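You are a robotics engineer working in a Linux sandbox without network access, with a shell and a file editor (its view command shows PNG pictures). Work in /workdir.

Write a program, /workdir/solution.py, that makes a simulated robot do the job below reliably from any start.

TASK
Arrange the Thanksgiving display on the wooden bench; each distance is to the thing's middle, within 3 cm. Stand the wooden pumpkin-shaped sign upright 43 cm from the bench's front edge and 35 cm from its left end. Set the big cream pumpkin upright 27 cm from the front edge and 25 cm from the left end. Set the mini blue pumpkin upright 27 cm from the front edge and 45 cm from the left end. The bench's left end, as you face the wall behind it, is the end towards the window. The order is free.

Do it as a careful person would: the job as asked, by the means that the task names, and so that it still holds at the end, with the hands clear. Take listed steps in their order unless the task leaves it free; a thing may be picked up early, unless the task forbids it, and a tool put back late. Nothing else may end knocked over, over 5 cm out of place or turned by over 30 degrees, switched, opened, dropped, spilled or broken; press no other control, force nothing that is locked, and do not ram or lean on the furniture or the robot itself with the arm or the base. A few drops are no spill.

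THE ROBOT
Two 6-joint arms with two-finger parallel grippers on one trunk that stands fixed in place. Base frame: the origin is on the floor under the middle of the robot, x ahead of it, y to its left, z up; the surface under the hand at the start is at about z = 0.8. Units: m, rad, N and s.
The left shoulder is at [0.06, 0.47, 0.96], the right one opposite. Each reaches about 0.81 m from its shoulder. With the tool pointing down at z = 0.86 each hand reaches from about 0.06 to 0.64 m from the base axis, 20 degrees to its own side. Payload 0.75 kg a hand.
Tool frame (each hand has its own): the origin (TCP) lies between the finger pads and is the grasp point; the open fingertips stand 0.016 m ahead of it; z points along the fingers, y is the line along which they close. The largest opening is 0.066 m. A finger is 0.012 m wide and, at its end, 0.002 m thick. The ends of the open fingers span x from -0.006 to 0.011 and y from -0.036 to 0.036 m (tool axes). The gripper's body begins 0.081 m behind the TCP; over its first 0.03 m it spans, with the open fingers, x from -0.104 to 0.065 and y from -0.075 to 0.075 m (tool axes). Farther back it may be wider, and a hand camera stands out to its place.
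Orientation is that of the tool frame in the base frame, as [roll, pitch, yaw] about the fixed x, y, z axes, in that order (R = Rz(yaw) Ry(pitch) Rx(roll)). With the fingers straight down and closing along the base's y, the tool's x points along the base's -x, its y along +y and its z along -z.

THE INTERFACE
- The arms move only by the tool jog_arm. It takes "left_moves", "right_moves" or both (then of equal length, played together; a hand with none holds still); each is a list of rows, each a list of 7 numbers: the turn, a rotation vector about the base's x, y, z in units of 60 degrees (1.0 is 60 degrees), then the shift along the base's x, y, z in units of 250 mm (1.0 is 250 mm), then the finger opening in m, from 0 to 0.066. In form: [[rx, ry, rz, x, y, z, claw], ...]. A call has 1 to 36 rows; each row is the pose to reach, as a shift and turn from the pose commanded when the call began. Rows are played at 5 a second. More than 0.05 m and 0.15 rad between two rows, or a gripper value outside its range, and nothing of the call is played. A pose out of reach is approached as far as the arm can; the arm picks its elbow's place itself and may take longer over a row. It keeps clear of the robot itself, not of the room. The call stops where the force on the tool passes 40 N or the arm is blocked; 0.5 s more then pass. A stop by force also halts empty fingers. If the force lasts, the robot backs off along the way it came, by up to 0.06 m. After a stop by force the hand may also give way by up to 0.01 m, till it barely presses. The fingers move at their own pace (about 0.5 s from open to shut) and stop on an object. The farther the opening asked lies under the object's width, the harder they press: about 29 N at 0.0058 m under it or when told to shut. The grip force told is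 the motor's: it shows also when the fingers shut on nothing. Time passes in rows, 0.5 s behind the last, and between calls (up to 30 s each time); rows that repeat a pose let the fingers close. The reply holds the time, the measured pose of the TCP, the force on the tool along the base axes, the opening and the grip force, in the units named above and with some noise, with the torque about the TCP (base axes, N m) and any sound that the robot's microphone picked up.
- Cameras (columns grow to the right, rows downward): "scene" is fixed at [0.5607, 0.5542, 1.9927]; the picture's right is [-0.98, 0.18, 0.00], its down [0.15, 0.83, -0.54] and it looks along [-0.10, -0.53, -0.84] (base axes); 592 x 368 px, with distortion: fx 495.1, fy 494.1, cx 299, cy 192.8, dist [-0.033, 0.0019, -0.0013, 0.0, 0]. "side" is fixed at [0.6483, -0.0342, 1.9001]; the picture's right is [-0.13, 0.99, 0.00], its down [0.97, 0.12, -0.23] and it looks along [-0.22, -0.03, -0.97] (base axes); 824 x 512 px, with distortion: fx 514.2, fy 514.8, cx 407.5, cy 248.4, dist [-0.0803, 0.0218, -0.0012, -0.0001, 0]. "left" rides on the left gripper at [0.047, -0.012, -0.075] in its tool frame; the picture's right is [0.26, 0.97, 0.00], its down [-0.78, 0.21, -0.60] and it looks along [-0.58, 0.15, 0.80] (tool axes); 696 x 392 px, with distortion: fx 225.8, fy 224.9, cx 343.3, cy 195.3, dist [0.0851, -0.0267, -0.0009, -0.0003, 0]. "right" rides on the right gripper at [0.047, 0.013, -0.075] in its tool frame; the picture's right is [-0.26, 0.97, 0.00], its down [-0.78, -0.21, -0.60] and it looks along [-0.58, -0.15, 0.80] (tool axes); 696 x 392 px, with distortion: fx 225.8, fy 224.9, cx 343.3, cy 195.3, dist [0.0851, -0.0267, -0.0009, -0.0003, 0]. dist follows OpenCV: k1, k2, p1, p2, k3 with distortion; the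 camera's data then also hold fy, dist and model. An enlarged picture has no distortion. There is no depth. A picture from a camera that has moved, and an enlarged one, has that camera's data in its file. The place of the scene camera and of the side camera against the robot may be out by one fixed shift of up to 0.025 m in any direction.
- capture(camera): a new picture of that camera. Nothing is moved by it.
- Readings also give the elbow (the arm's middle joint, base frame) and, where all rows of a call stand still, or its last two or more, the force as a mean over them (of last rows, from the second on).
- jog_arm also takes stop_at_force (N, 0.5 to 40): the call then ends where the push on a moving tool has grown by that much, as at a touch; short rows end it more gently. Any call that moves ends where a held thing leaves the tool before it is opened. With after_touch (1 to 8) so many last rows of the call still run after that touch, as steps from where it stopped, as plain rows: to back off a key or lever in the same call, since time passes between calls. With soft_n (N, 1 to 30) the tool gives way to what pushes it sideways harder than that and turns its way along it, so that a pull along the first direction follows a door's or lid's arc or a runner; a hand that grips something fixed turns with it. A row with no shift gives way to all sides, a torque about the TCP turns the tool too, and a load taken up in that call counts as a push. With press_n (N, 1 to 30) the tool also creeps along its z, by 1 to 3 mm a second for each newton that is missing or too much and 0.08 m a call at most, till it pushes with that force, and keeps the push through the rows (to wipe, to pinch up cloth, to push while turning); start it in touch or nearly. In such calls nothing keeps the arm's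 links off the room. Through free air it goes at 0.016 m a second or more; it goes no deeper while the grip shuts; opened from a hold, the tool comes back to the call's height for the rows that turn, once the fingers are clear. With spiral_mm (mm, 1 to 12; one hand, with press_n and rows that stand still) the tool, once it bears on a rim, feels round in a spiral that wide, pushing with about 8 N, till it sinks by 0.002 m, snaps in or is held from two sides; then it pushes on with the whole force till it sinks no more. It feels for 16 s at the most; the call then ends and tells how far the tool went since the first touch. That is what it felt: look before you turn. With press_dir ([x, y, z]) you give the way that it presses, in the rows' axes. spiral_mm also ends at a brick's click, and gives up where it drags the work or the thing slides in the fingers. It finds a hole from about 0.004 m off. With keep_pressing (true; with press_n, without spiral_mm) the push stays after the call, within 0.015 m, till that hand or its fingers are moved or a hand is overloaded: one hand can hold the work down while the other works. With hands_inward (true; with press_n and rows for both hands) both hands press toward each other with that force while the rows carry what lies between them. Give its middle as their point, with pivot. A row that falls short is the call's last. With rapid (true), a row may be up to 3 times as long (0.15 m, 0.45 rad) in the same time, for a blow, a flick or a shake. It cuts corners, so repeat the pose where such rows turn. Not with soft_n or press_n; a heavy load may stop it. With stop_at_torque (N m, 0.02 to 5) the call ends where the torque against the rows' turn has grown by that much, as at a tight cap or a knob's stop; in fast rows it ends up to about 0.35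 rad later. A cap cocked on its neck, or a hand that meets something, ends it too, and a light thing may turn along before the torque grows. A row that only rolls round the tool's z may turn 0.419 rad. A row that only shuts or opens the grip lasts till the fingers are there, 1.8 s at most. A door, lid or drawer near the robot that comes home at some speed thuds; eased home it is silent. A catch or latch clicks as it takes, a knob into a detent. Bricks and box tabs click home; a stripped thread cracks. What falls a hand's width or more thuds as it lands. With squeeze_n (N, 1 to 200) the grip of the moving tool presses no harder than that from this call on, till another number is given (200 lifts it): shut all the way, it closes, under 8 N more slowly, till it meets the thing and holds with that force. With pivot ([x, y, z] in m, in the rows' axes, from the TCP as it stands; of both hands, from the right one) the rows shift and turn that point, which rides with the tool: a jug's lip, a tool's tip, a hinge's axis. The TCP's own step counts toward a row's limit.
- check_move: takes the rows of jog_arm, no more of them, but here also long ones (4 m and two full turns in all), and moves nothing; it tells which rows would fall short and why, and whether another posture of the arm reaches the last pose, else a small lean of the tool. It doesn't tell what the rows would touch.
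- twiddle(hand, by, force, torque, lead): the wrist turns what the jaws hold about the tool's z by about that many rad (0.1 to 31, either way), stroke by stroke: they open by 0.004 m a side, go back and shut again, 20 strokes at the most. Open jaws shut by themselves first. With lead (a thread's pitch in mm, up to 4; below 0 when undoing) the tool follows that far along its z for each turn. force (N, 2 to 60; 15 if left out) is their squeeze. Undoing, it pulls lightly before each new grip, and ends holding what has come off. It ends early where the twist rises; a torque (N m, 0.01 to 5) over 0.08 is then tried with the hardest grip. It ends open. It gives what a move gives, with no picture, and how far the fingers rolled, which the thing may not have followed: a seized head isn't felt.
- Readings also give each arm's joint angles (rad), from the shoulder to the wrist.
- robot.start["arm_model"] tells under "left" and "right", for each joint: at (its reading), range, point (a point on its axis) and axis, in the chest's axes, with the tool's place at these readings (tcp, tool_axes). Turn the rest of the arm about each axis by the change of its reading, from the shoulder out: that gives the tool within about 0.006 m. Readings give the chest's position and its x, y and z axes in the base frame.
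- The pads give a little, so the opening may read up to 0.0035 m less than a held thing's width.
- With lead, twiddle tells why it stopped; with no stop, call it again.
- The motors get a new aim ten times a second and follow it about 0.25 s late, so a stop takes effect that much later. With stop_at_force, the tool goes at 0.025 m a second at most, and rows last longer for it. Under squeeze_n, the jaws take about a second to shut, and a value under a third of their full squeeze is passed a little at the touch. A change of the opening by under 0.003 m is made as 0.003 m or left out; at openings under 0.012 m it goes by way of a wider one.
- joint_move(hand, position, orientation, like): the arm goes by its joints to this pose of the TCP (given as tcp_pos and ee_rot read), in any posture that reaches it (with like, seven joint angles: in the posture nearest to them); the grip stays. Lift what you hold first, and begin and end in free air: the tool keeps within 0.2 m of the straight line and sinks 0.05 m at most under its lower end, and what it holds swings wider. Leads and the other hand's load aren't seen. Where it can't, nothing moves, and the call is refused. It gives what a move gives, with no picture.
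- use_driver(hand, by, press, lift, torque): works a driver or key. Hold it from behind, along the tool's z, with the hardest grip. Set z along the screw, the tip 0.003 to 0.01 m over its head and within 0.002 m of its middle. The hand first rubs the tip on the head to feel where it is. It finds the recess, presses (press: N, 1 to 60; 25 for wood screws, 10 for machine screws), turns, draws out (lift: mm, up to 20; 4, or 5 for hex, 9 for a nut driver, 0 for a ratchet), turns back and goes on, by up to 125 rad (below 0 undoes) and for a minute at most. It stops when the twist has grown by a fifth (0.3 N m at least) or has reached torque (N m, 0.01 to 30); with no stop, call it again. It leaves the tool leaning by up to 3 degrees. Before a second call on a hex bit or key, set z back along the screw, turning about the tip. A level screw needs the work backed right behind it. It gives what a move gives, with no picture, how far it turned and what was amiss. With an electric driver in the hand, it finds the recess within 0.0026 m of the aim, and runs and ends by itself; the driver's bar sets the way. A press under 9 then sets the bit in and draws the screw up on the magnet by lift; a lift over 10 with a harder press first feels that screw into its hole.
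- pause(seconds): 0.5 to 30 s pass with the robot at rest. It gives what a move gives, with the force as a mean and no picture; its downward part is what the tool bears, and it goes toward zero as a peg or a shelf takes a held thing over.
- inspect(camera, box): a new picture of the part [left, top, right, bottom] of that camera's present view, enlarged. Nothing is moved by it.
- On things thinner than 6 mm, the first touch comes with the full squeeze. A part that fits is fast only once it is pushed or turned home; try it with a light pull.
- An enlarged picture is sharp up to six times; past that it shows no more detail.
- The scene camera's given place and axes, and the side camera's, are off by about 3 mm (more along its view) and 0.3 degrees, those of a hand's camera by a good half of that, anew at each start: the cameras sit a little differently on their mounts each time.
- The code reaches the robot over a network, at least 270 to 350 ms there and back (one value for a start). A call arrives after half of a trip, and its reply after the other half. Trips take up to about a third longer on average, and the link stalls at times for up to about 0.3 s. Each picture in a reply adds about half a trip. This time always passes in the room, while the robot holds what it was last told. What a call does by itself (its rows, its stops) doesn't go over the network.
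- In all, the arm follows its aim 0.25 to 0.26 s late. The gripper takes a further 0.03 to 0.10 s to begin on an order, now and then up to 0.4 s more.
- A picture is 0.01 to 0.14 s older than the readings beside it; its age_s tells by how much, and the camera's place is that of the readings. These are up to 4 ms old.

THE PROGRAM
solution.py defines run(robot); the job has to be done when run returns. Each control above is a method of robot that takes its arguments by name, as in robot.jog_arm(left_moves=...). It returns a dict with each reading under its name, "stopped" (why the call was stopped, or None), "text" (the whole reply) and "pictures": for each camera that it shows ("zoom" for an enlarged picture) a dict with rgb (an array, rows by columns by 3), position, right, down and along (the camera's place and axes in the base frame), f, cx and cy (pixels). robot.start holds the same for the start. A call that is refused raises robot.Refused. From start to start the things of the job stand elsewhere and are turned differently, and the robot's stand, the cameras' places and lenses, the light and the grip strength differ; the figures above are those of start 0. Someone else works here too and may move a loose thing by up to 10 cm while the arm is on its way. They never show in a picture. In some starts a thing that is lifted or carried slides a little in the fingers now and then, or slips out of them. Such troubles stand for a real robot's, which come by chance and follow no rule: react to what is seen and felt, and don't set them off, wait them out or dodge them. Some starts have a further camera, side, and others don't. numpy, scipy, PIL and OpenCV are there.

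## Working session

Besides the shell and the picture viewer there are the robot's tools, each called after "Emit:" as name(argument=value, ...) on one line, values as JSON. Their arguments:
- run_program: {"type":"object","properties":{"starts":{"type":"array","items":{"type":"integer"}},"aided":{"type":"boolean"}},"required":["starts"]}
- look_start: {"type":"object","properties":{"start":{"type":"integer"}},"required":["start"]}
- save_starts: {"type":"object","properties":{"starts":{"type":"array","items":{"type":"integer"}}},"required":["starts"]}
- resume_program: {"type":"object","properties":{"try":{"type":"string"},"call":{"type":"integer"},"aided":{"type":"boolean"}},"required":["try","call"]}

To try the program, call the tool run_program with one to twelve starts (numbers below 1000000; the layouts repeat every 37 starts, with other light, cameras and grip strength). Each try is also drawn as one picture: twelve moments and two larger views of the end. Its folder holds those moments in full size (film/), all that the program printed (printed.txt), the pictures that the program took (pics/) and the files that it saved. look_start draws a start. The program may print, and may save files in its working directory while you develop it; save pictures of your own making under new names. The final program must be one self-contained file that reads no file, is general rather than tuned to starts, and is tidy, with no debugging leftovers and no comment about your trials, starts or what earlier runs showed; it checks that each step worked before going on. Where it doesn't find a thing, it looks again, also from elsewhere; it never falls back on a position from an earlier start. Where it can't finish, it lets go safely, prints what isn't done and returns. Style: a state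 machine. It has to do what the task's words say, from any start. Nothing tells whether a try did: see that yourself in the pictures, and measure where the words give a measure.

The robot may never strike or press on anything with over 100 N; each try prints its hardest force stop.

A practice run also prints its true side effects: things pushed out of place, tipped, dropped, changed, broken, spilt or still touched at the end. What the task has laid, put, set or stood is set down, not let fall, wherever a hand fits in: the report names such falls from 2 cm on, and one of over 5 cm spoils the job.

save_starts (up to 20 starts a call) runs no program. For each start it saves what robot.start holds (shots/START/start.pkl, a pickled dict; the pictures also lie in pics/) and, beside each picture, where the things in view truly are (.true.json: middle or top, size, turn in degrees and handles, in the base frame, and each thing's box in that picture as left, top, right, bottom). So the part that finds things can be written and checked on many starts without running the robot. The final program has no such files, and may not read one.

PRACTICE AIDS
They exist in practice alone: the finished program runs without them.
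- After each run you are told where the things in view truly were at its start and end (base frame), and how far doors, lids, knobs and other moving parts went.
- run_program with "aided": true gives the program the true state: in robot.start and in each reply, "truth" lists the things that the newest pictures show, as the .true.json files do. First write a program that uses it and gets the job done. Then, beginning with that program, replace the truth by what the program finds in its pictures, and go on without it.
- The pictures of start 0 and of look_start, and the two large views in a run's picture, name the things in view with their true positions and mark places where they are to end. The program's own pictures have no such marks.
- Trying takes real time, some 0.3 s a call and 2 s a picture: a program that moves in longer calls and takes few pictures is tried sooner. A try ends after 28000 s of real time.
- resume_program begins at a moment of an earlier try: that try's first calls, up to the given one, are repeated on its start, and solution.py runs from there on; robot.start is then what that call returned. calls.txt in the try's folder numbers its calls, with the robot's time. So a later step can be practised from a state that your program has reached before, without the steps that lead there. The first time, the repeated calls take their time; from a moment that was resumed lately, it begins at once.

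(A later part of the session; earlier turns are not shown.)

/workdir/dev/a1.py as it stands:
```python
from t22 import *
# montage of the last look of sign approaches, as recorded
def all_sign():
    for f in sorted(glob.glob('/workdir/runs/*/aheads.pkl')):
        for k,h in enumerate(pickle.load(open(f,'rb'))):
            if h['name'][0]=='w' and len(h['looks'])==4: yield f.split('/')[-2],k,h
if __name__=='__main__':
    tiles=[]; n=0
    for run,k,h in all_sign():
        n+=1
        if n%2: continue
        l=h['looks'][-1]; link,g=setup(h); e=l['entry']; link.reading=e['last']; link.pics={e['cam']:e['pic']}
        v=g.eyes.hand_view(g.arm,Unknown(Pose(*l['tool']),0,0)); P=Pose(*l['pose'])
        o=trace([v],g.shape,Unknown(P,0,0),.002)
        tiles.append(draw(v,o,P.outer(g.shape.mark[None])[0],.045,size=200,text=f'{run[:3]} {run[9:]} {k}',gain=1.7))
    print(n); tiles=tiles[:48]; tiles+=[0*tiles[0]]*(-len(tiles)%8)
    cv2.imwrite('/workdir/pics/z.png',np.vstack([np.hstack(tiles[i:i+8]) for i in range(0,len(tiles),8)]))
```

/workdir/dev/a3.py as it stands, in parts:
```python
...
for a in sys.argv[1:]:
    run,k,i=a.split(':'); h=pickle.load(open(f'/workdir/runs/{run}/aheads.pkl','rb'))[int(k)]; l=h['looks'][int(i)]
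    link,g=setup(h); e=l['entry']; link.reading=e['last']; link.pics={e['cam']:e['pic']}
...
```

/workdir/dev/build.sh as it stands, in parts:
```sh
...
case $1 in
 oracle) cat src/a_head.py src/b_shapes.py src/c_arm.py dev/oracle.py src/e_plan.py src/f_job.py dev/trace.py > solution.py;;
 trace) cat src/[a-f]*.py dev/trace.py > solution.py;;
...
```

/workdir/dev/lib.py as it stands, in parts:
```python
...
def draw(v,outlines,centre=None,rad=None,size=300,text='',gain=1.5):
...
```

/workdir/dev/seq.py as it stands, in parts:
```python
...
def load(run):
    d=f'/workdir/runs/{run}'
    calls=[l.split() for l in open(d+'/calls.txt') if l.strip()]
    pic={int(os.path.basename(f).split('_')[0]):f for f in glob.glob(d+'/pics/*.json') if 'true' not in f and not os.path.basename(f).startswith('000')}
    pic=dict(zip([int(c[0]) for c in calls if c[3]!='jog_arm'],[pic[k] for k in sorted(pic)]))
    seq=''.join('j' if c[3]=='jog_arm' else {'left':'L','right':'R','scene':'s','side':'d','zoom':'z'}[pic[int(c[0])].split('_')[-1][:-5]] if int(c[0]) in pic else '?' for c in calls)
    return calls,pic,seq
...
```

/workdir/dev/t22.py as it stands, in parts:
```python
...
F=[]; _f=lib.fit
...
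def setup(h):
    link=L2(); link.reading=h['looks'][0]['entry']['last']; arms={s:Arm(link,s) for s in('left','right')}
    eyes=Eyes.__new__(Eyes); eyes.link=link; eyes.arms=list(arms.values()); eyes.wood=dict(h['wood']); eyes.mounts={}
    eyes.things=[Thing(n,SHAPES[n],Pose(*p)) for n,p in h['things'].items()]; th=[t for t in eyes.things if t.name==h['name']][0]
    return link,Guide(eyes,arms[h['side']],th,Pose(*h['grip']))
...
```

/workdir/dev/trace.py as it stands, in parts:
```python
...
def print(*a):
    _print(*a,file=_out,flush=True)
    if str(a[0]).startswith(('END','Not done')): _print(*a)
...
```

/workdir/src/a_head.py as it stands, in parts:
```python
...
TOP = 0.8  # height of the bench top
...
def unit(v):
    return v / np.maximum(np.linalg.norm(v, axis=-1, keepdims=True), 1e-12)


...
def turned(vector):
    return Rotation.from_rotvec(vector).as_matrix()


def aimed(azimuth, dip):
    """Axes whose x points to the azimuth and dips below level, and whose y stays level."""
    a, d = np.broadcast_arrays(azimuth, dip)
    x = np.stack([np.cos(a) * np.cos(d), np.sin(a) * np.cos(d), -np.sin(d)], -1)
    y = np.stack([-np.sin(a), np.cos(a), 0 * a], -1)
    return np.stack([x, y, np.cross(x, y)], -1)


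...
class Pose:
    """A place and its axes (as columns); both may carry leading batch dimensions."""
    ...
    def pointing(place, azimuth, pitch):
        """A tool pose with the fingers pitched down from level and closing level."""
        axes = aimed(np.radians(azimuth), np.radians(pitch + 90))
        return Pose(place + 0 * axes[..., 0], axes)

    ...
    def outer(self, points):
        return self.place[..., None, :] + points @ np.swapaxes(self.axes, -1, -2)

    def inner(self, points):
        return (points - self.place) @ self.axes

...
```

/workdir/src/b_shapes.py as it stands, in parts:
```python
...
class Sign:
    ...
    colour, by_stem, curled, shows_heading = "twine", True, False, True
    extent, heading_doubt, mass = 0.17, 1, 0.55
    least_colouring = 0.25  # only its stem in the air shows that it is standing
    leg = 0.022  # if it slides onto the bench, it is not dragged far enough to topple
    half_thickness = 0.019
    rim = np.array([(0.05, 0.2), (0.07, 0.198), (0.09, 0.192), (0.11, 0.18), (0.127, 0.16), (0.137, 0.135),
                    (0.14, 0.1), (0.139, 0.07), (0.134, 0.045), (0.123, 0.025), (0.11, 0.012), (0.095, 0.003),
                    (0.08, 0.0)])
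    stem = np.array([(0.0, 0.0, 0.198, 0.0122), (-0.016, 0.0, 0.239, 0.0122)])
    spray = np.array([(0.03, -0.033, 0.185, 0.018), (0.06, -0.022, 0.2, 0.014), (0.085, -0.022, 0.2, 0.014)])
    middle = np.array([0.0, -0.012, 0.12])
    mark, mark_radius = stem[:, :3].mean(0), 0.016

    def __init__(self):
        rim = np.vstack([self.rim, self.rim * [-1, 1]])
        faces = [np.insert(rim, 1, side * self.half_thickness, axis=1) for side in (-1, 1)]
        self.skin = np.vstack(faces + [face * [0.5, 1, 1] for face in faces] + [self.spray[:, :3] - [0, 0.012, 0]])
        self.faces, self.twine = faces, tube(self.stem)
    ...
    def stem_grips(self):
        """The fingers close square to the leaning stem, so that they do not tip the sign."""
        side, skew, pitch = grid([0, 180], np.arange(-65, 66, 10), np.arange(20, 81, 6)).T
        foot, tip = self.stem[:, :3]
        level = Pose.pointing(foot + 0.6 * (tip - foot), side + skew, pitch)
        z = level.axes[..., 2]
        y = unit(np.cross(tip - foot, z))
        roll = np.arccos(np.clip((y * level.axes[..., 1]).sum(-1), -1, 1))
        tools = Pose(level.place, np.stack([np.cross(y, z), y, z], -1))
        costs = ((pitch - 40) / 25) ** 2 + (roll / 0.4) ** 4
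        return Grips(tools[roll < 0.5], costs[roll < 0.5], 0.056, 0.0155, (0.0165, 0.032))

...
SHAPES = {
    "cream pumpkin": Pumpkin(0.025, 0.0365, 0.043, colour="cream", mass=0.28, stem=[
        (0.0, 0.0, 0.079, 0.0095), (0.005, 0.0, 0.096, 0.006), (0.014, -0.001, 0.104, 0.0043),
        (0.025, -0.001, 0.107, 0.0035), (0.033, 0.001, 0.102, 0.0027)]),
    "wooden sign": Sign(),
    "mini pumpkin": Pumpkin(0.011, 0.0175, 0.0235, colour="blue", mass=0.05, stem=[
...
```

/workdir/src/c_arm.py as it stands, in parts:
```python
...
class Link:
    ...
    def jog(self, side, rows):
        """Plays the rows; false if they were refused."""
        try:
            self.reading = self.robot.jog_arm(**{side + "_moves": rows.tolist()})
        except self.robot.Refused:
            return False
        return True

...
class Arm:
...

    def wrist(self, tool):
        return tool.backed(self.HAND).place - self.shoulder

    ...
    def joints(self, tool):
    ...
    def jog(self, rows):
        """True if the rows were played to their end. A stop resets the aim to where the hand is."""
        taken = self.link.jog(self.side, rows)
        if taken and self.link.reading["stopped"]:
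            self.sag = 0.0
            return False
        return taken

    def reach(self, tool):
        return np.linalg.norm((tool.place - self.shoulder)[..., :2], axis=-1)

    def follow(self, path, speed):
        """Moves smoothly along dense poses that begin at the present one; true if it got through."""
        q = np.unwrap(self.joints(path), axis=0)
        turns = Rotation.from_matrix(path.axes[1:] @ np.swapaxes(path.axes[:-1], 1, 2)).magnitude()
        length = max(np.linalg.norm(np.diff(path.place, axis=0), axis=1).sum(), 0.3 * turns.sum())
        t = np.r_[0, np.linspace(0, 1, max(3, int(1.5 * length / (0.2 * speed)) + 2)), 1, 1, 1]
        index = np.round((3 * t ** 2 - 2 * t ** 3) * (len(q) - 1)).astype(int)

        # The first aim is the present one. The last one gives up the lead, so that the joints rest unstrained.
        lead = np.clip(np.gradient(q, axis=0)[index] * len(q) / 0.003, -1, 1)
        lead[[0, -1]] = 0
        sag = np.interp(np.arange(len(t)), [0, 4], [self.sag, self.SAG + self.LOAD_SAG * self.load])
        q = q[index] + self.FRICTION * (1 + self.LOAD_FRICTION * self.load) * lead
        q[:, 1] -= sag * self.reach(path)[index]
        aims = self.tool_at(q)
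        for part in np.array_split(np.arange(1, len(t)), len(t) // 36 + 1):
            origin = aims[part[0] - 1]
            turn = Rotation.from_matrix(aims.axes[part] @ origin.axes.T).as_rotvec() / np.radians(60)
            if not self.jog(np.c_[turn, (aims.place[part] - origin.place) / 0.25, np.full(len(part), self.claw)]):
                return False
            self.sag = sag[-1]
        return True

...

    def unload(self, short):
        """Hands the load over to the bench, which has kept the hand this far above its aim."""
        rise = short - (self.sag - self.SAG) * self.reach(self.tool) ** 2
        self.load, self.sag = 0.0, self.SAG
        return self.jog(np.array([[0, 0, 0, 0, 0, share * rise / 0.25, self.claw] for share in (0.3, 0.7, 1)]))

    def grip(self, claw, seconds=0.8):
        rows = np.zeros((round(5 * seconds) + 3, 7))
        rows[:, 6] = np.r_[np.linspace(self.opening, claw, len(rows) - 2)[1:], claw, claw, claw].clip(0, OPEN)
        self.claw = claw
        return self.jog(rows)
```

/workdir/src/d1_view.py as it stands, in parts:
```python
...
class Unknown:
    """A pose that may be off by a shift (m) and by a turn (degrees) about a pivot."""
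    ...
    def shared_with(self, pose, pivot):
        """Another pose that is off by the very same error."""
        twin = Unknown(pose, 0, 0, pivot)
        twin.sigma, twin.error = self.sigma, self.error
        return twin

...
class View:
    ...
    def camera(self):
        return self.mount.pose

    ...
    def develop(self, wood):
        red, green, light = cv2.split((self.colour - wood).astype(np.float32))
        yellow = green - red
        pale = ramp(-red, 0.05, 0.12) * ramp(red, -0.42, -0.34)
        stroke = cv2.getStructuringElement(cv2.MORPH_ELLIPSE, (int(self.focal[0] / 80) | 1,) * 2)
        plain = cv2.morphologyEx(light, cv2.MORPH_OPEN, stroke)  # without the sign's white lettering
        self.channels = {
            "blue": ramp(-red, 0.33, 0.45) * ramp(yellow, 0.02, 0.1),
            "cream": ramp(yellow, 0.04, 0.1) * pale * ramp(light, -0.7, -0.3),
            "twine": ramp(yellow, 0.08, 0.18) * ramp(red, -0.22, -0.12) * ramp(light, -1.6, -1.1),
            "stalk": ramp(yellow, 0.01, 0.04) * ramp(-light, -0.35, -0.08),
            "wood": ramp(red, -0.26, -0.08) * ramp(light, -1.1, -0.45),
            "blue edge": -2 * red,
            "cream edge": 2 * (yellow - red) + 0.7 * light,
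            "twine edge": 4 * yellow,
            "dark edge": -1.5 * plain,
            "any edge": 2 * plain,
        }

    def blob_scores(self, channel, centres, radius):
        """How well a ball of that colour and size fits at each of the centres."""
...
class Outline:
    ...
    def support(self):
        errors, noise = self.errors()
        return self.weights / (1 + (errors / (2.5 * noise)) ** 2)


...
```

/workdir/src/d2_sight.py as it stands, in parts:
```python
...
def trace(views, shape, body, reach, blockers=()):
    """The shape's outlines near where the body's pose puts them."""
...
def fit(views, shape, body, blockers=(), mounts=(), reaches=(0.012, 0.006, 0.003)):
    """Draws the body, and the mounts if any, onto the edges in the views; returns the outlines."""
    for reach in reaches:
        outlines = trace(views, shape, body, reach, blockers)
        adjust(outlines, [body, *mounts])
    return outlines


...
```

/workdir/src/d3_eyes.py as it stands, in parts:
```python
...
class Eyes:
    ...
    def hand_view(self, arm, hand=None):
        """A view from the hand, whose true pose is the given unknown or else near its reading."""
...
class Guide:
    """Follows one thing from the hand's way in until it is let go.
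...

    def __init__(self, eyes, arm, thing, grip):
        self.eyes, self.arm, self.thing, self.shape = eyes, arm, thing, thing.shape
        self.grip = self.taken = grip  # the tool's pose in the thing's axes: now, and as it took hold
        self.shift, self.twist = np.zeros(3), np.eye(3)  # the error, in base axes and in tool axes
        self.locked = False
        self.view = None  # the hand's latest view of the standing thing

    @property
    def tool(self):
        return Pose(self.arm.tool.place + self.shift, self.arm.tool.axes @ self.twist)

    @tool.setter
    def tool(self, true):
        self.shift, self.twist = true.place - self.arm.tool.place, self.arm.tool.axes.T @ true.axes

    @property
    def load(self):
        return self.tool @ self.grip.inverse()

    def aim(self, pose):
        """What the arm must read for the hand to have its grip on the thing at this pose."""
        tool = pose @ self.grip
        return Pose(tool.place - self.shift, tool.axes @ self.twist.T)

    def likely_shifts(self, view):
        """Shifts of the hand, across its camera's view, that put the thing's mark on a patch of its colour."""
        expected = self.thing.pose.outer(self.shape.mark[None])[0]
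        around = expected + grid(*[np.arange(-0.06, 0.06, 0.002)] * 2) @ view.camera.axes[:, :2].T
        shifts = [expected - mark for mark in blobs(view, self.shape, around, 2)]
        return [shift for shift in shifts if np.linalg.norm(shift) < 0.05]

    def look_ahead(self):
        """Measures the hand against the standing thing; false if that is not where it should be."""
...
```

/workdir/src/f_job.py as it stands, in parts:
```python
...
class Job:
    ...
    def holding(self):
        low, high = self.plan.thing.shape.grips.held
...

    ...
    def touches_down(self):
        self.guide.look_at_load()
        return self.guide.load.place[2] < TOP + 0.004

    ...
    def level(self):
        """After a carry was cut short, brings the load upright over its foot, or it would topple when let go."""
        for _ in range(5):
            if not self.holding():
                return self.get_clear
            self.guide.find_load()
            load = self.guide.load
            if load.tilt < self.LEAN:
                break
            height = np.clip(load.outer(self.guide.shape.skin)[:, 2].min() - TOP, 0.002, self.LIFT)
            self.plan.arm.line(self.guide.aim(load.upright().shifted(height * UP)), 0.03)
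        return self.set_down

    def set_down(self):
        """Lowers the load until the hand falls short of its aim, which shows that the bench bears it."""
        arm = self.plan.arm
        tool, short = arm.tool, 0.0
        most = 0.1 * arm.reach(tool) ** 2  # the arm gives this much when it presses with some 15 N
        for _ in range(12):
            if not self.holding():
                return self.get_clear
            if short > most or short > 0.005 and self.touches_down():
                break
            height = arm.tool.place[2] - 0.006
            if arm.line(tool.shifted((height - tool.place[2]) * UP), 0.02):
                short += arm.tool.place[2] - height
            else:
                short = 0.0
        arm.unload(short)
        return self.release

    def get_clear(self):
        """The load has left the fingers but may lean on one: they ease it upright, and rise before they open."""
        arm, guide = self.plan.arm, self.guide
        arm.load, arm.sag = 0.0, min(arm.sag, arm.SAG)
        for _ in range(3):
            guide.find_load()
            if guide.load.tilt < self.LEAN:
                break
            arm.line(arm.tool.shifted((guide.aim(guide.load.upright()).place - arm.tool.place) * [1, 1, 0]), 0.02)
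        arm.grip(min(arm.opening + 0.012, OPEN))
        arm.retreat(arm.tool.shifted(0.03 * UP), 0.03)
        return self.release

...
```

View /workdir/pics/z.png

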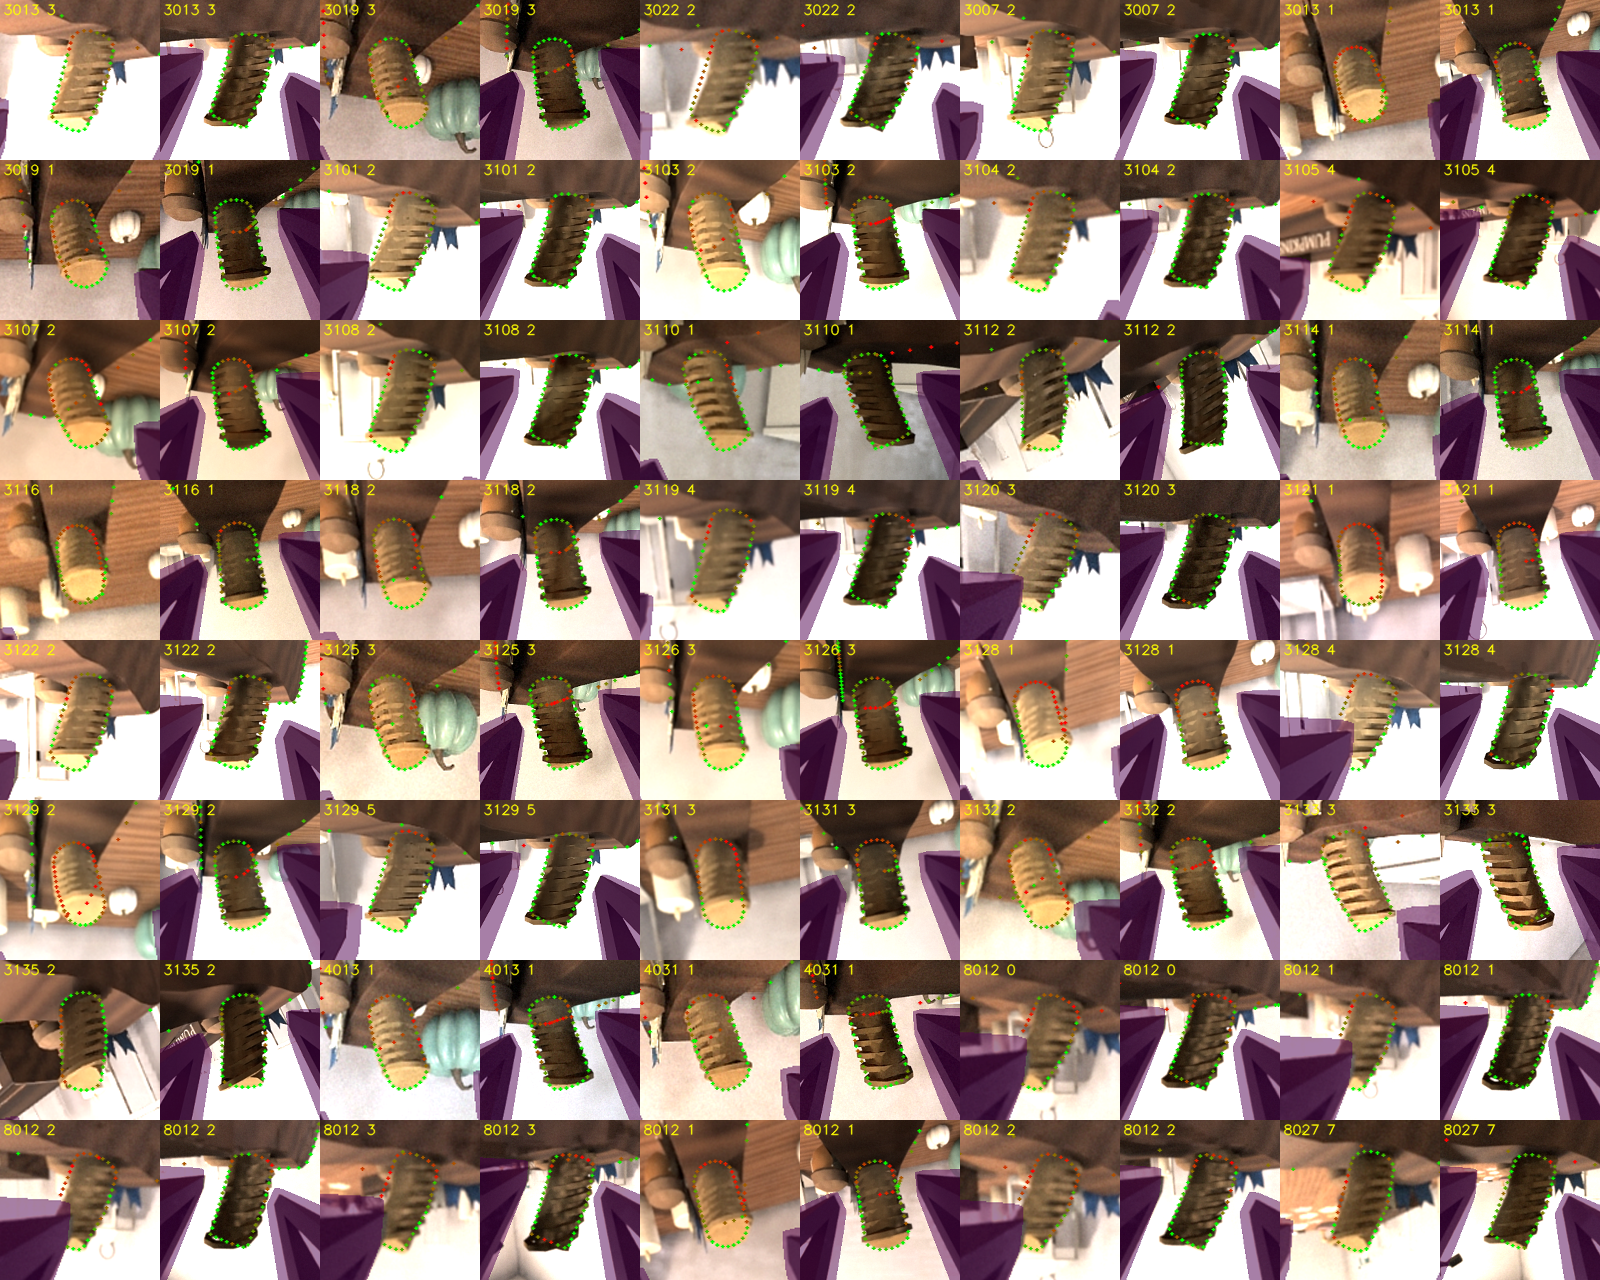

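```bash
cd /workdir; python3 - <<'EOF'
import re
p='src/b_shapes.py'; s=open(p).read()
s=s.replace('''    stem = np.array([(0.0, 0.0, 0.198, 0.0122), (-0.016, 0.0, 0.239, 0.0122)])
''','''    stem = np.array([(0.006, 0.0, 0.1995, 0.0122), (-0.0025, 0.0, 0.2185, 0.0119), (-0.019, 0.0, 0.239, 0.0104)])
''')
s=s.replace('''        foot, tip = self.stem[:, :3]
        level = Pose.pointing(foot + 0.6 * (tip - foot), side + skew, pitch)
        z = level.axes[..., 2]
        y = unit(np.cross(tip - foot, z))
''','''        foot, middle, tip = self.stem[:, :3]
        level = Pose.pointing(middle + 0.2 * (tip - middle), side + skew, pitch)
        z = level.axes[..., 2]
        y = unit(np.cross(middle - foot, z))
''')
open(p,'w').write(s)
p='src/d1_view.py'; s=open(p).read()
s=s.replace('"twine edge": 4 * yellow,','"twine edge": 2 * (yellow + green),')
open(p,'w').write(s)
EOF
cd dev; cat > a6.py <<'EOF'
# sequential look_ahead under perturbed hand errors against a joint-fit reference: a6.py VARIANT PART
from a1 import *
from t22 import _f
import os
SH=SHAPES['wooden sign']; M=np.array([[-.0058,0,.2226]])
def reference(h):
    link,g=setup(h); l=h['looks'][-1]; link.reading=l['entry']['last']; g.tool=Pose(*l['tool']); views=[]; hand=None
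    for l in h['looks'][:1:-1]:
        e=l['entry']; link.reading=e['last']; link.pics={e['cam']:e['pic']}
        hand=hand or Unknown(g.tool,.012,3); views.append(g.eyes.hand_view(g.arm,hand.shared_with(g.tool,g.tool.place)))
    P=Pose(*h['looks'][-1]['pose']); fits=[]
    for d in (0,.008,-.008,.015):
        hand.error[:]=np.r_[d*views[0].camera.axes[:,2],0,0,0]; body=Unknown(P,0,[0,0,1])
        o=_f(views,SH,body,mounts=[hand],reaches=(.007,.004,.003,.002,.002)); fits.append((support(o),hand.pose,body.pose))
    s,tool,pose=max(fits,key=merit); link.reading=h['looks'][-1]['entry']['last']; g.tool=tool
    return tool.inner(pose.outer(M))[0],g.shift,g.twist
H=list(all_sign())
if not os.path.exists('ref.pkl'): pickle.dump({(r,k):reference(h) for r,k,h in H},open('ref.pkl','wb'))
REF=pickle.load(open('ref.pkl','rb'))
if len(sys.argv)>3: exec(open(sys.argv[3]).read())
part,parts=map(int,sys.argv[2].split('/')); E=[]; lost=0; T=[]
for n,(run,k,h) in enumerate(H):
    if n%parts!=part: continue
    ref,shift,twist=REF[run,k]
    for rep in range(int(sys.argv[1])):
        rng=np.random.default_rng(n*10+rep); link,g=setup(h)
        if rep: g.shift=shift+rng.normal(size=3)*.013; g.twist=twist@turned(rng.normal(size=3)*.045)
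        d0=np.linalg.norm(g.shift-shift)*1e3; oks=[]; tr=[]
        for l in h['looks']:
            e=l['entry']; link.reading=e['last']; link.pics={e['cam']:e['pic']}; F.clear(); oks.append(g.look_ahead()); tr.append(max(f[3] for f in F))
            if not oks[-1]: break
        if not all(oks): lost+=1; print('  lost',run,k,rep,len(oks),f'd0 {d0:.0f}',np.round(tr,2).tolist()); continue
        e=(g.tool.inner(g.thing.pose.outer(M))[0]-ref)*1e3; E.append(e); T.append(np.degrees(Rotation.from_matrix(g.twist@twist.T).magnitude()))
        if np.linalg.norm(e)>4: print('  off',run,k,rep,e,f'd0 {d0:.0f} twist {T[-1]:.0f}',np.round(tr,2).tolist())
E=np.array(E); N=np.linalg.norm(E,axis=1); print('n',len(E),'lost',lost,'mean',E.mean(0),'sd',E.std(0),'>4:',(N>4).sum(),'>7:',(N>7).sum(),'twist',np.percentile(T,[50,90,99]))
EOF
time python3 a6.py 1 0/100; (python3 a6.py 4 0/2 > /tmp/a.txt & python3 a6.py 4 1/2 > /tmp/b.txt; wait); cat /tmp/a.txt /tmp/b.txt
```

```text
n 2 lost 0 mean [ 0.2  0.5 -0.3] sd [0.4 0.2 0.3] >4: 0 >7: 0 twist [1.6 1.6 1.7]
  off 022_start3010 2 3 [ 3.2  0.6 -3.5] d0 8 twist 6 [0.34, 0.42, 0.46, 0.49]
  off 024_start3102 1 2 [ 3.   1.1 -3.5] d0 15 twist 1 [0.47, 0.47, 0.53, 0.55]
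  off 028_start3116 1 1 [ 3.8  0.9 -3.7] d0 30 twist 3 [0.47, 0.5, 0.56, 0.54]
  off 028_start3116 1 3 [ 4.6  1.4 -5.2] d0 30 twist 3 [0.45, 0.5, 0.5, 0.54]
  off 028_start3120 4 0 [13.   3.6 25.1] d0 40 twist 11 [0.47, 0.53, 0.48, 0.5]
  off 028_start3120 4 1 [12.7  3.6 26. ] d0 16 twist 11 [0.5, 0.54, 0.49, 0.51]
  off 028_start3120 4 2 [12.3  3.4 25.9] d0 21 twist 11 [0.47, 0.52, 0.5, 0.49]
  off 028_start3120 4 3 [14.9  2.1 19.8] d0 19 twist 7 [0.31, 0.31, 0.32, 0.36]
  off 028_start3121 1 1 [ 3.7  1.2 -4.5] d0 12 twist 3 [0.38, 0.42, 0.49, 0.43]
  off 028_start3121 1 2 [ 4.6  1.8 -5.5] d0 15 twist 6 [0.36, 0.42, 0.49, 0.39]
  off 029_start3129 2 2 [ 2.6  0.9 -3.4] d0 20 twist 5 [0.42, 0.48, 0.54, 0.55]
  off 044_start8012 1 0 [-5.6  0.4  4.2] d0 36 twist 4 [0.49, 0.59, 0.58, 0.55]
n 228 lost 0 mean [0.5 0.3 0.1] sd [2.  0.5 3.4] >4: 12 >7: 6 twist [ 1.6  3.9 10.8]
  off 022_start3013 1 2 [ 3.1  1.  -3.4] d0 11 twist 1 [0.42, 0.5, 0.53, 0.54]
  off 023_start3010 2 2 [ 3.   0.8 -3.2] d0 18 twist 2 [0.45, 0.45, 0.48, 0.5]
  off 023_start3013 1 1 [ 4.3  1.4 -4.5] d0 18 twist 3 [0.42, 0.52, 0.53, 0.54]
  off 023_start3013 1 2 [ 3.2  1.2 -3.7] d0 20 twist 3 [0.44, 0.51, 0.54, 0.57]
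  off 023_start3013 1 3 [ 2.5  1.1 -3. ] d0 9 twist 2 [0.43, 0.52, 0.55, 0.57]
  off 024_start3110 1 0 [-4.3  0.2  0.4] d0 7 twist 2 [0.6, 0.61, 0.59, 0.61]
  off 024_start3110 1 2 [-4.3  0.2  0.6] d0 26 twist 2 [0.59, 0.59, 0.59, 0.62]
  off 024_start3110 1 3 [-4.1  0.3 -0.2] d0 33 twist 2 [0.57, 0.61, 0.59, 0.61]
  off 028_start3120 1 3 [ 4.1  1.4 -5. ] d0 24 twist 10 [0.48, 0.48, 0.5, 0.46]
  off 045_start8012 1 3 [ 4.6  1.5 -4.9] d0 26 twist 7 [0.37, 0.4, 0.41, 0.46]
  off 045_start8027 8 0 [-2.9 -1.9 -6.2] d0 9 twist 3 [0.52, 0.58, 0.62, 0.62]
  off 045_start8027 8 1 [-3.  -1.8 -5.8] d0 6 twist 3 [0.52, 0.58, 0.61, 0.62]
  off 045_start8027 8 2 [-3.  -1.4 -5.3] d0 31 twist 3 [0.52, 0.56, 0.62, 0.62]
  off 045_start8027 8 3 [-3.7 -1.8 -5.3] d0 27 twist 5 [0.51, 0.58, 0.62, 0.63]
n 228 lost 0 mean [ 0.4  0.2 -0.6] sd [1.1 0.5 1.3] >4: 14 >7: 1 twist [1.5 3.6 6.7]
real	0m17.574s
user	0m16.518s
sys	0m1.194s
```

```bash
cd /workdir/dev; cat > a7.py <<'EOF'
from a1 import *
if len(sys.argv)>2 and sys.argv[1].endswith('.py'): exec(open(sys.argv.pop(1)).read())
rows=[]
for a in sys.argv[1:]:
    run,k=a.split(':'); h=pickle.load(open(f'/workdir/runs/{run}/aheads.pkl','rb'))[int(k)]; link,g=setup(h); row=[]
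    for l in h['looks']:
        e=l['entry']; link.reading=e['last']; link.pics={e['cam']:e['pic']}; ok=g.look_ahead(); v=g.view
        o=trace([v],g.shape,Unknown(g.thing.pose,0,0),.002); im=draw(v,o,size=696,gain=1.6)[:330,150:550].copy()
        cv2.putText(im,f"{a[4:]} {support(o):.2f} {np.round(g.shift*1e3)} {np.round(np.degrees(Rotation.from_matrix(g.twist).as_rotvec()))}",(3,320),0,.42,(0,0,255),1,cv2.LINE_AA); row.append(im)
    rows.append(np.hstack(row))
cv2.imwrite('/workdir/pics/z.png',np.vstack(rows))
EOF
python3 a7.py 028_start3120:4 044_start8012:1 045_start8027:8 024_start3110:1; grep -n -A22 "PLAN wooden" ../runs/028_start3120/printed.txt | cut -c1-170 | sed -n 70,100p
```

```text
168-264 426s rise L [0.459 0.022 1.126] w55.9 F1 Fz-1   
169-265 430s park L [0.473 0.474 1.115] w55.9 F15 Fz4   
--
173:PLAN wooden sign left final=True pitch 26 az -68>-58 rel -76 D 0.562 to [0.632 0.027] yaw 17
174-271 442s approach L [0.299 0.558 1.103] w55.9 F2 Fz-0   
175-272 449s approach L [0.51  0.082 1.098] w55.9 F2 Fz-1   
176-275 453s approach L [0.509 0.08  1.061] w55.9 F4 Fz-2   
177-     ahead True 0.28 E [33 -5 -4] [-0.9 -1.7  0. ] est-true [ 6 -4  0] yaw -1 z 0/0 tilt 0/1 off [ -5.6 -24.9  68.9]
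178-279 457s align L [0.499 0.054 1.052] w55.9 F2 Fz-2   
179-     ahead True 0.29 E [35 -4 -7] [-0.7 -2.2  0.3] est-true [ 6 -4  0] yaw -1 z 0/0 tilt 0/1 off [-2.5 -3.2 48.3]
180-281 460s align L [0.505 0.034 1.041] w55.9 F2 Fz-0   
181-     ahead True 0.30 E [ 36  -3 -10] [-0.5 -3.9  0.4] est-true [ 6 -4  0] yaw -1 z 0/0 tilt 0/1 off [-3.8  1.1 24.1]
182-283 463s align L [0.517 0.014 1.033] w55.9 F6 Fz-2   
183-     ahead True 0.32 E [35 -2 -9] [-0.3 -3.9  0.9] est-true [ 6 -4  0] yaw -1 z 0/0 tilt 0/1 off [ 1.4 -0.   1.4]
184-285 467s take L [0.516 0.013 1.034] w15.4 F2 Fz1    [wooden [ 0.561 -0.001  0.921] y7 t3]
185-286 470s release L [0.517 0.013 1.035] w55.6 F3 Fz-1    [wooden [0.561 0.002 0.922] y7 t1]
186-287 475s withdraw L [0.48  0.083 1.085] w55.6 F10 Fz3   
187-288 477s rise L [0.478 0.082 1.101] w55.6 F5 Fz1   
188-289 484s park L [0.3   0.559 1.101] w55.6 F2 Fz1   
189-     look False c  [ 8 -5  0] yaw -12 | w  [ 8 -4  0] yaw -0 | m  [ 7 -5  0] yaw 52
190-     study wooden sign 0.41 est-true [ 7 -3  0] yaw 0 z 0/0 tilt 0/1
191:PLAN wooden sign left final=True pitch 26 az -35>-30 rel -42 D 0.567 to [0.633 0.028] yaw 12
192-294 491s approach L [0.3   0.559 1.101] w55.6 F2 Fz2   
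193-295 495s approach L [0.522 0.383 1.097] w55.6 F14 Fz-5   
194-296 500s approach L [0.486 0.05  1.098] w55.6 F4 Fz-1   
195-299 503s approach L [0.485 0.05  1.062] w55.6 F2 Fz-1   
196-     ahead True 0.39 E [20 11 -5] [-2.9  3.   3.2] est-true [ 7 -4  0] yaw -1 z 0/0 tilt 0/1 off [ -5.2 -19.3  78.3]
197-303 508s align L [0.5   0.022 1.048] w55.6 F2 Fz-2   
198-     ahead True 0.51 E [21 13 -5] [-3.7  3.5  3.7] est-true [ 7 -4  0] yaw -1 z 0/0 tilt 0/1 off [-1.1 -3.5 48.2]
199-305 511s align L [0.517 0.009 1.039] w55.6 F5 Fz-0   
200-     ahead True 0.43 E [22 13 -5] [-3.7  3.2  3.7] est-true [ 7 -4  0] yaw -1 z 0/0 tilt 0/1 off [ 0.8 -1.1 24.5]
```

View /workdir/pics/z.png

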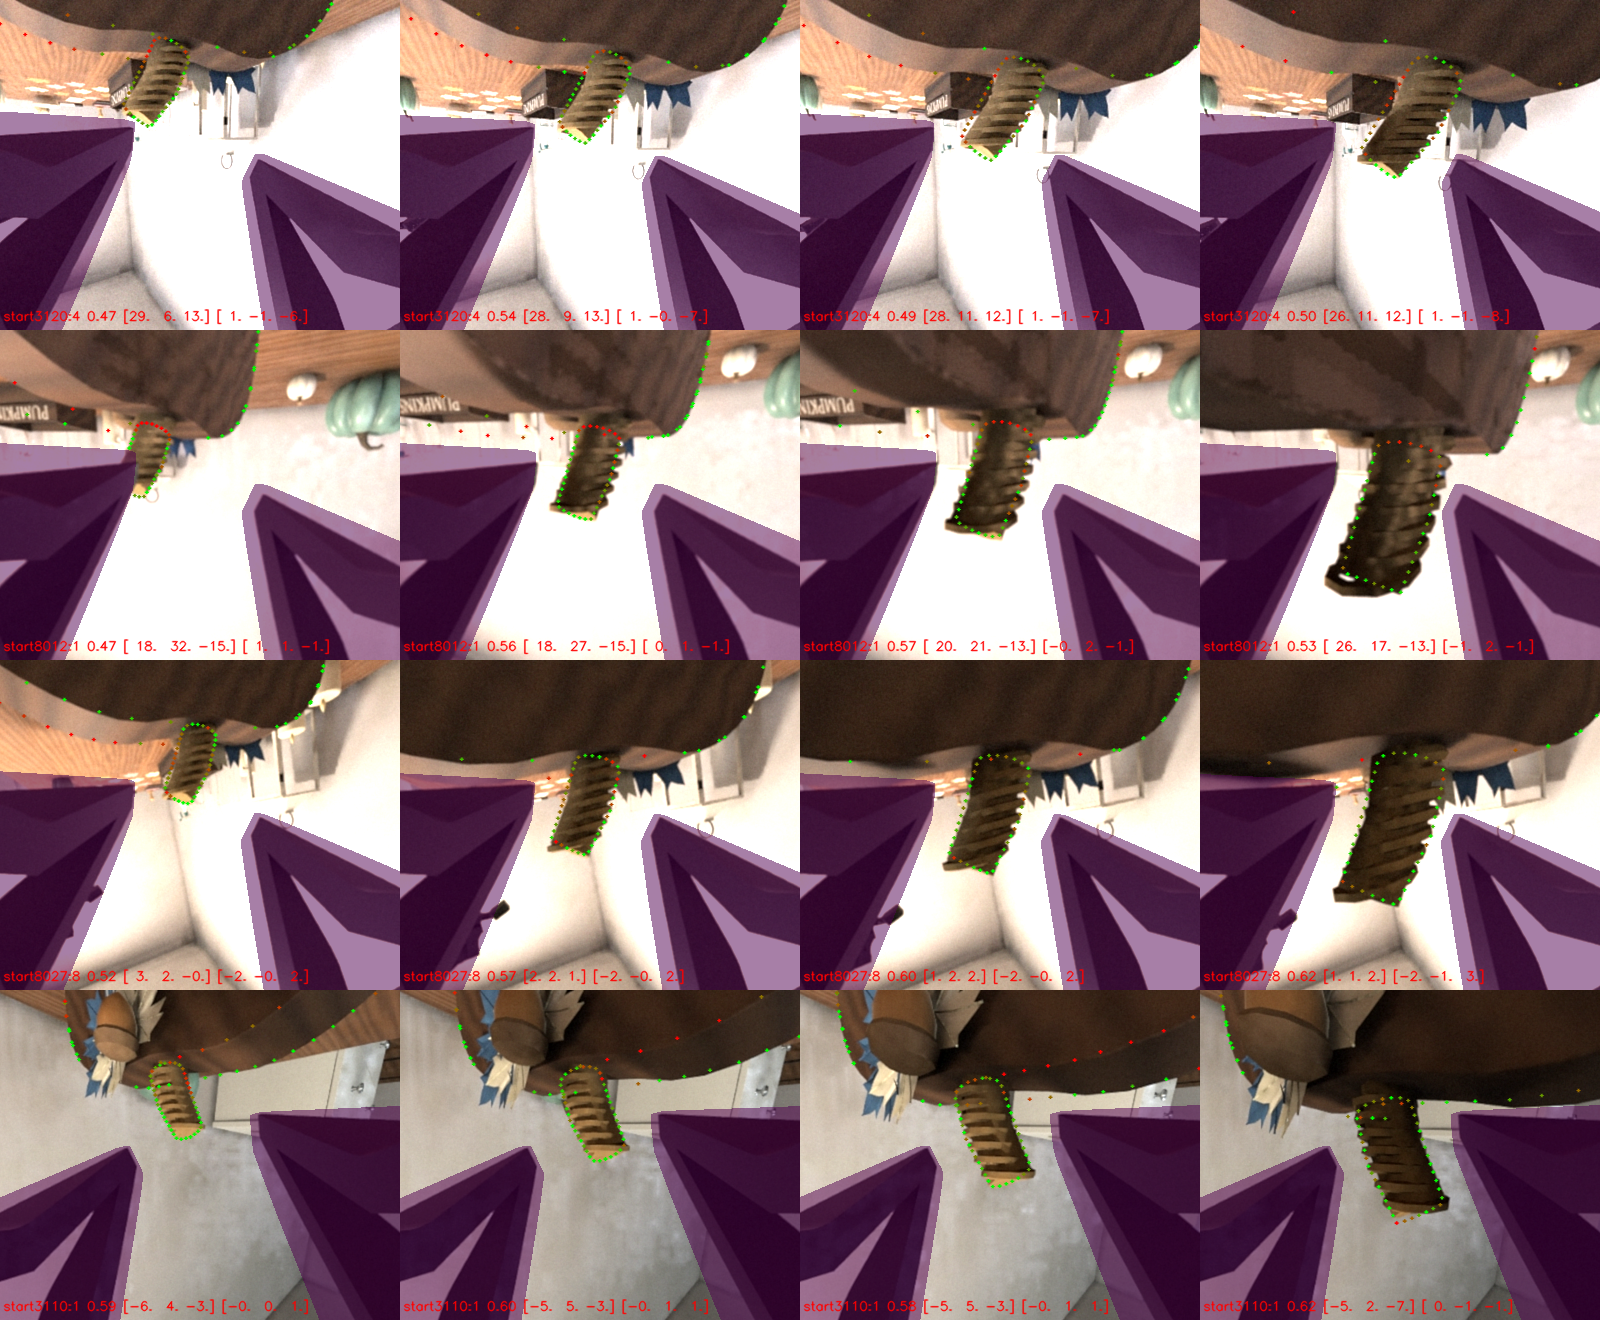

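```bash
cd /workdir/dev; python3 - <<'EOF'
s=open('a6.py').read()
s=s.replace("""    link,g=setup(h); l=h['looks'][-1]; link.reading=l['entry']['last']; g.tool=Pose(*l['tool']); views=[]; hand=None
""","""    link,g=setup(h); views=[]; hand=None
    for l in h['looks']:
        e=l['entry']; link.reading=e['last']; link.pics={e['cam']:e['pic']}; g.look_ahead()
""").replace("h['looks'][:1:-1]","h['looks'][:0:-1]").replace("Unknown(g.tool,.012,3)","Unknown(g.tool,.02,3)")
open('a6.py','w').write(s)
EOF
rm ref.pkl; python3 a6.py 1 0/100
cat > va.py <<'EOF'
def look_ahead(self):
    hand = Unknown(self.tool, 0.008, 1.5) if self.locked else Unknown(self.tool, 0.016, 3)
    view = self.view = self.eyes.hand_view(self.arm, hand)
    shifts = [np.zeros(3)] + ([] if self.locked else self.likely_shifts(view))
    depths = np.outer([0, -0.01, 0.01], view.camera.axes[:, 2])
    fits = []
    for start in (shift + depth for shift in shifts for depth in depths):
        hand.error[:] = np.r_[start, 0, 0, 0]
        body = Unknown(self.thing.pose, 0, [0, 0, self.shape.heading_doubt])
        outlines = lib.fit([view], self.shape, body, mounts=[hand], reaches=(0.012, 0.007, 0.004, 0.003, 0.002))
        mark = body.pose.outer(self.shape.mark[None])
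        coloured = self.locked or view.blob_scores(self.shape.colour, mark, self.shape.mark_radius)[0] > 0.25
        fits.append((coloured * support(outlines) - 0.004 * hand.surprise, hand.error.copy(), body.pose))
    score, hand.error[:], pose = max(fits, key=merit)
    self.locked = score > 0.2
    if self.locked:
        self.tool, self.thing.pose = hand.pose, pose
    return self.locked
Guide.look_ahead=look_ahead
EOF
cat > vb.py <<'EOF'
def look_ahead(self):
    hand = Unknown(self.tool, 0.008, 1.5) if self.locked else Unknown(self.tool, 0.016, 3)
    view = self.eyes.hand_view(self.arm, hand); views=[view]
    if self.locked:
        self.view.mount=hand.shared_with(self.view.camera,self.view.mount.pivot+self.view.mount.error[:3]); views.append(self.view)
    self.view=view
    shifts = [np.zeros(3)] + ([] if self.locked else self.likely_shifts(view))
    depths = np.outer([0, -0.01, 0.01], view.camera.axes[:, 2])
    fits = []
    for start in (shift + depth for shift in shifts for depth in depths):
        hand.error[:] = np.r_[start, 0, 0, 0]
        body = Unknown(self.thing.pose, 0, [0, 0, self.shape.heading_doubt])
        outlines = lib.fit(views, self.shape, body, mounts=[hand], reaches=(0.012, 0.007, 0.004, 0.003, 0.002))
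        mark = body.pose.outer(self.shape.mark[None])
        coloured = self.locked or view.blob_scores(self.shape.colour, mark, self.shape.mark_radius)[0] > 0.25
        fits.append((coloured * support(outlines) - 0.004 * hand.surprise, hand.error.copy(), body.pose))
    score, hand.error[:], pose = max(fits, key=merit)
    self.locked = score > 0.2
    if self.locked:
        self.tool, self.thing.pose = hand.pose, pose
    return self.locked
Guide.look_ahead=look_ahead
EOF
echo > v0.py
for v in v0 va vb; do echo == $v; (python3 a6.py 4 0/2 $v.py > /tmp/a.txt & python3 a6.py 4 1/2 $v.py > /tmp/b.txt; wait); cat /tmp/a.txt /tmp/b.txt | cut -c1-120; done
```

```text
Still running in the background as job /tmp/bash_jobs.1000/cbc1d9840379 (pid 17842).
```

```bash
cd /workdir; python3 - <<'EOF'
p='src/c_arm.py'; s=open(p).read()
a=s.index('    def unload(self, short):'); b=s.index('    def grip(self, claw')
s=s[:a]+'''    def sink(self, depth):
        """Lowers the aim by the shoulder alone, the softest joint; returns how far the hand fell short."""
        tool = self.tool
        turn = aimed(self.joints(tool)[0], 0.0)[:, 1] * depth / self.reach(tool)
        row = np.r_[turn / np.radians(60), np.cross(turn, tool.place - self.shoulder) / 0.25]
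        if not self.jog(np.c_[np.outer([0.3, 0.7, 1], row), np.full(3, self.claw)]):
            return 0.0
        short = depth + self.tool.place[2] - tool.place[2]
        self.sag -= short / self.reach(tool) ** 2
        return short

'''+s[b:]
s=s.replace('''    def wrist(self, tool):''','''    @property
    def friction(self):
        return self.FRICTION * (1 + self.LOAD_FRICTION * self.load)

    def wrist(self, tool):''')
s=s.replace("q = q[index] + self.FRICTION * (1 + self.LOAD_FRICTION * self.load) * lead","q = q[index] + self.friction * lead")
open(p,'w').write(s)
p='src/d3_eyes.py'; s=open(p).read()
s=s.replace('''    def aim(self, pose):''','''    @property
    def height(self):
        """Of the load's lowest point above the bench."""
        return self.load.outer(self.shape.skin)[:, 2].min() - TOP

    def aim(self, pose):''')
open(p,'w').write(s)
p='src/f_job.py'; s=open(p).read()
s=s.replace("return self.guide.load.place[2] < TOP + 0.004","return self.guide.height < 0.003")
s=s.replace("height = np.clip(load.outer(self.guide.shape.skin)[:, 2].min() - TOP, 0.002, self.LIFT)","height = np.clip(self.guide.height, 0.002, self.LIFT)")
a=s.index('        tool, short = arm.tool, 0.0'); b=s.index('    def get_clear(self):')
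s=s[:a]+'''        reach, short = arm.reach(arm.tool), 0.0
        most = 0.1 * reach ** 2  # the arm gives this much when it presses with some 15 N
        arm.sink(arm.friction[1] * reach)
        for _ in range(14):
            if not self.holding():
                return self.get_clear
            if short > most or short > 0.005 and self.touches_down():
                break
            lag = arm.sink(0.006)
            short = lag + short * (lag > 0.003)
        arm.sink(-short)
        arm.load = 0.0
        return self.release

'''+s[b:]
open(p,'w').write(s)
EOF
grep -h "survey True" runs/0[2-4]*/printed.txt runs/04*/log.txt | python3 -c "
import sys,re,numpy as np
E={}
for l in sys.stdin:
    for k,a,b in re.findall(r'([cwm])\[ *(-?\d+) +(-?\d+)\]',l): E.setdefault(k,[]).append((int(a),int(b)))
for k,v in E.items():
    v=np.array(v); print(k,len(v),v.mean(0).round(1),v.std(0).round(1),np.percentile(np.hypot(*v.T),[50,90,99,100]))
"; cat /tmp/bash_jobs.1000/cbc1d9840379/stdout
```

```text
Shell command timed out.
Tool interaction exceeded 880.0 seconds.
```

```bash

```

```text
(no output)
```

```bash
free -m; ps aux | grep python | head -5; cat /tmp/bash_jobs.1000/cbc1d9840379/stdout; cd /workdir; ls -la dev/ref.pkl; diff -r src keep/src_v3 | grep -c '^[<>]'; diff -r keep/src_v3 src | head -120
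```

```text
               total        used        free      shared  buff/cache   available
Mem:            3984         418        3539          13         302        3566
Swap:              0           0           0
agent    18019  0.0  0.0   4320  2688 ?        S    16:06   0:00 grep python
10
diff -r keep/src_v3/b_shapes.py src/b_shapes.py
80c80
<     stem = np.array([(0.0, 0.0, 0.198, 0.0122), (-0.016, 0.0, 0.239, 0.0122)])
---
>     stem = np.array([(0.006, 0.0, 0.1995, 0.0122), (-0.0025, 0.0, 0.2185, 0.0119), (-0.019, 0.0, 0.239, 0.0104)])
95,96c95,96
<         foot, tip = self.stem[:, :3]
<         level = Pose.pointing(foot + 0.6 * (tip - foot), side + skew, pitch)
---
>         foot, middle, tip = self.stem[:, :3]
>         level = Pose.pointing(middle + 0.2 * (tip - middle), side + skew, pitch)
98c98
<         y = unit(np.cross(tip - foot, z))
---
>         y = unit(np.cross(middle - foot, z))
diff -r keep/src_v3/d1_view.py src/d1_view.py
119c119
<             "twine edge": 4 * yellow,
---
>             "twine edge": 2 * (yellow + green),ls: cannot access 'dev/ref.pkl': No such file or directory
```

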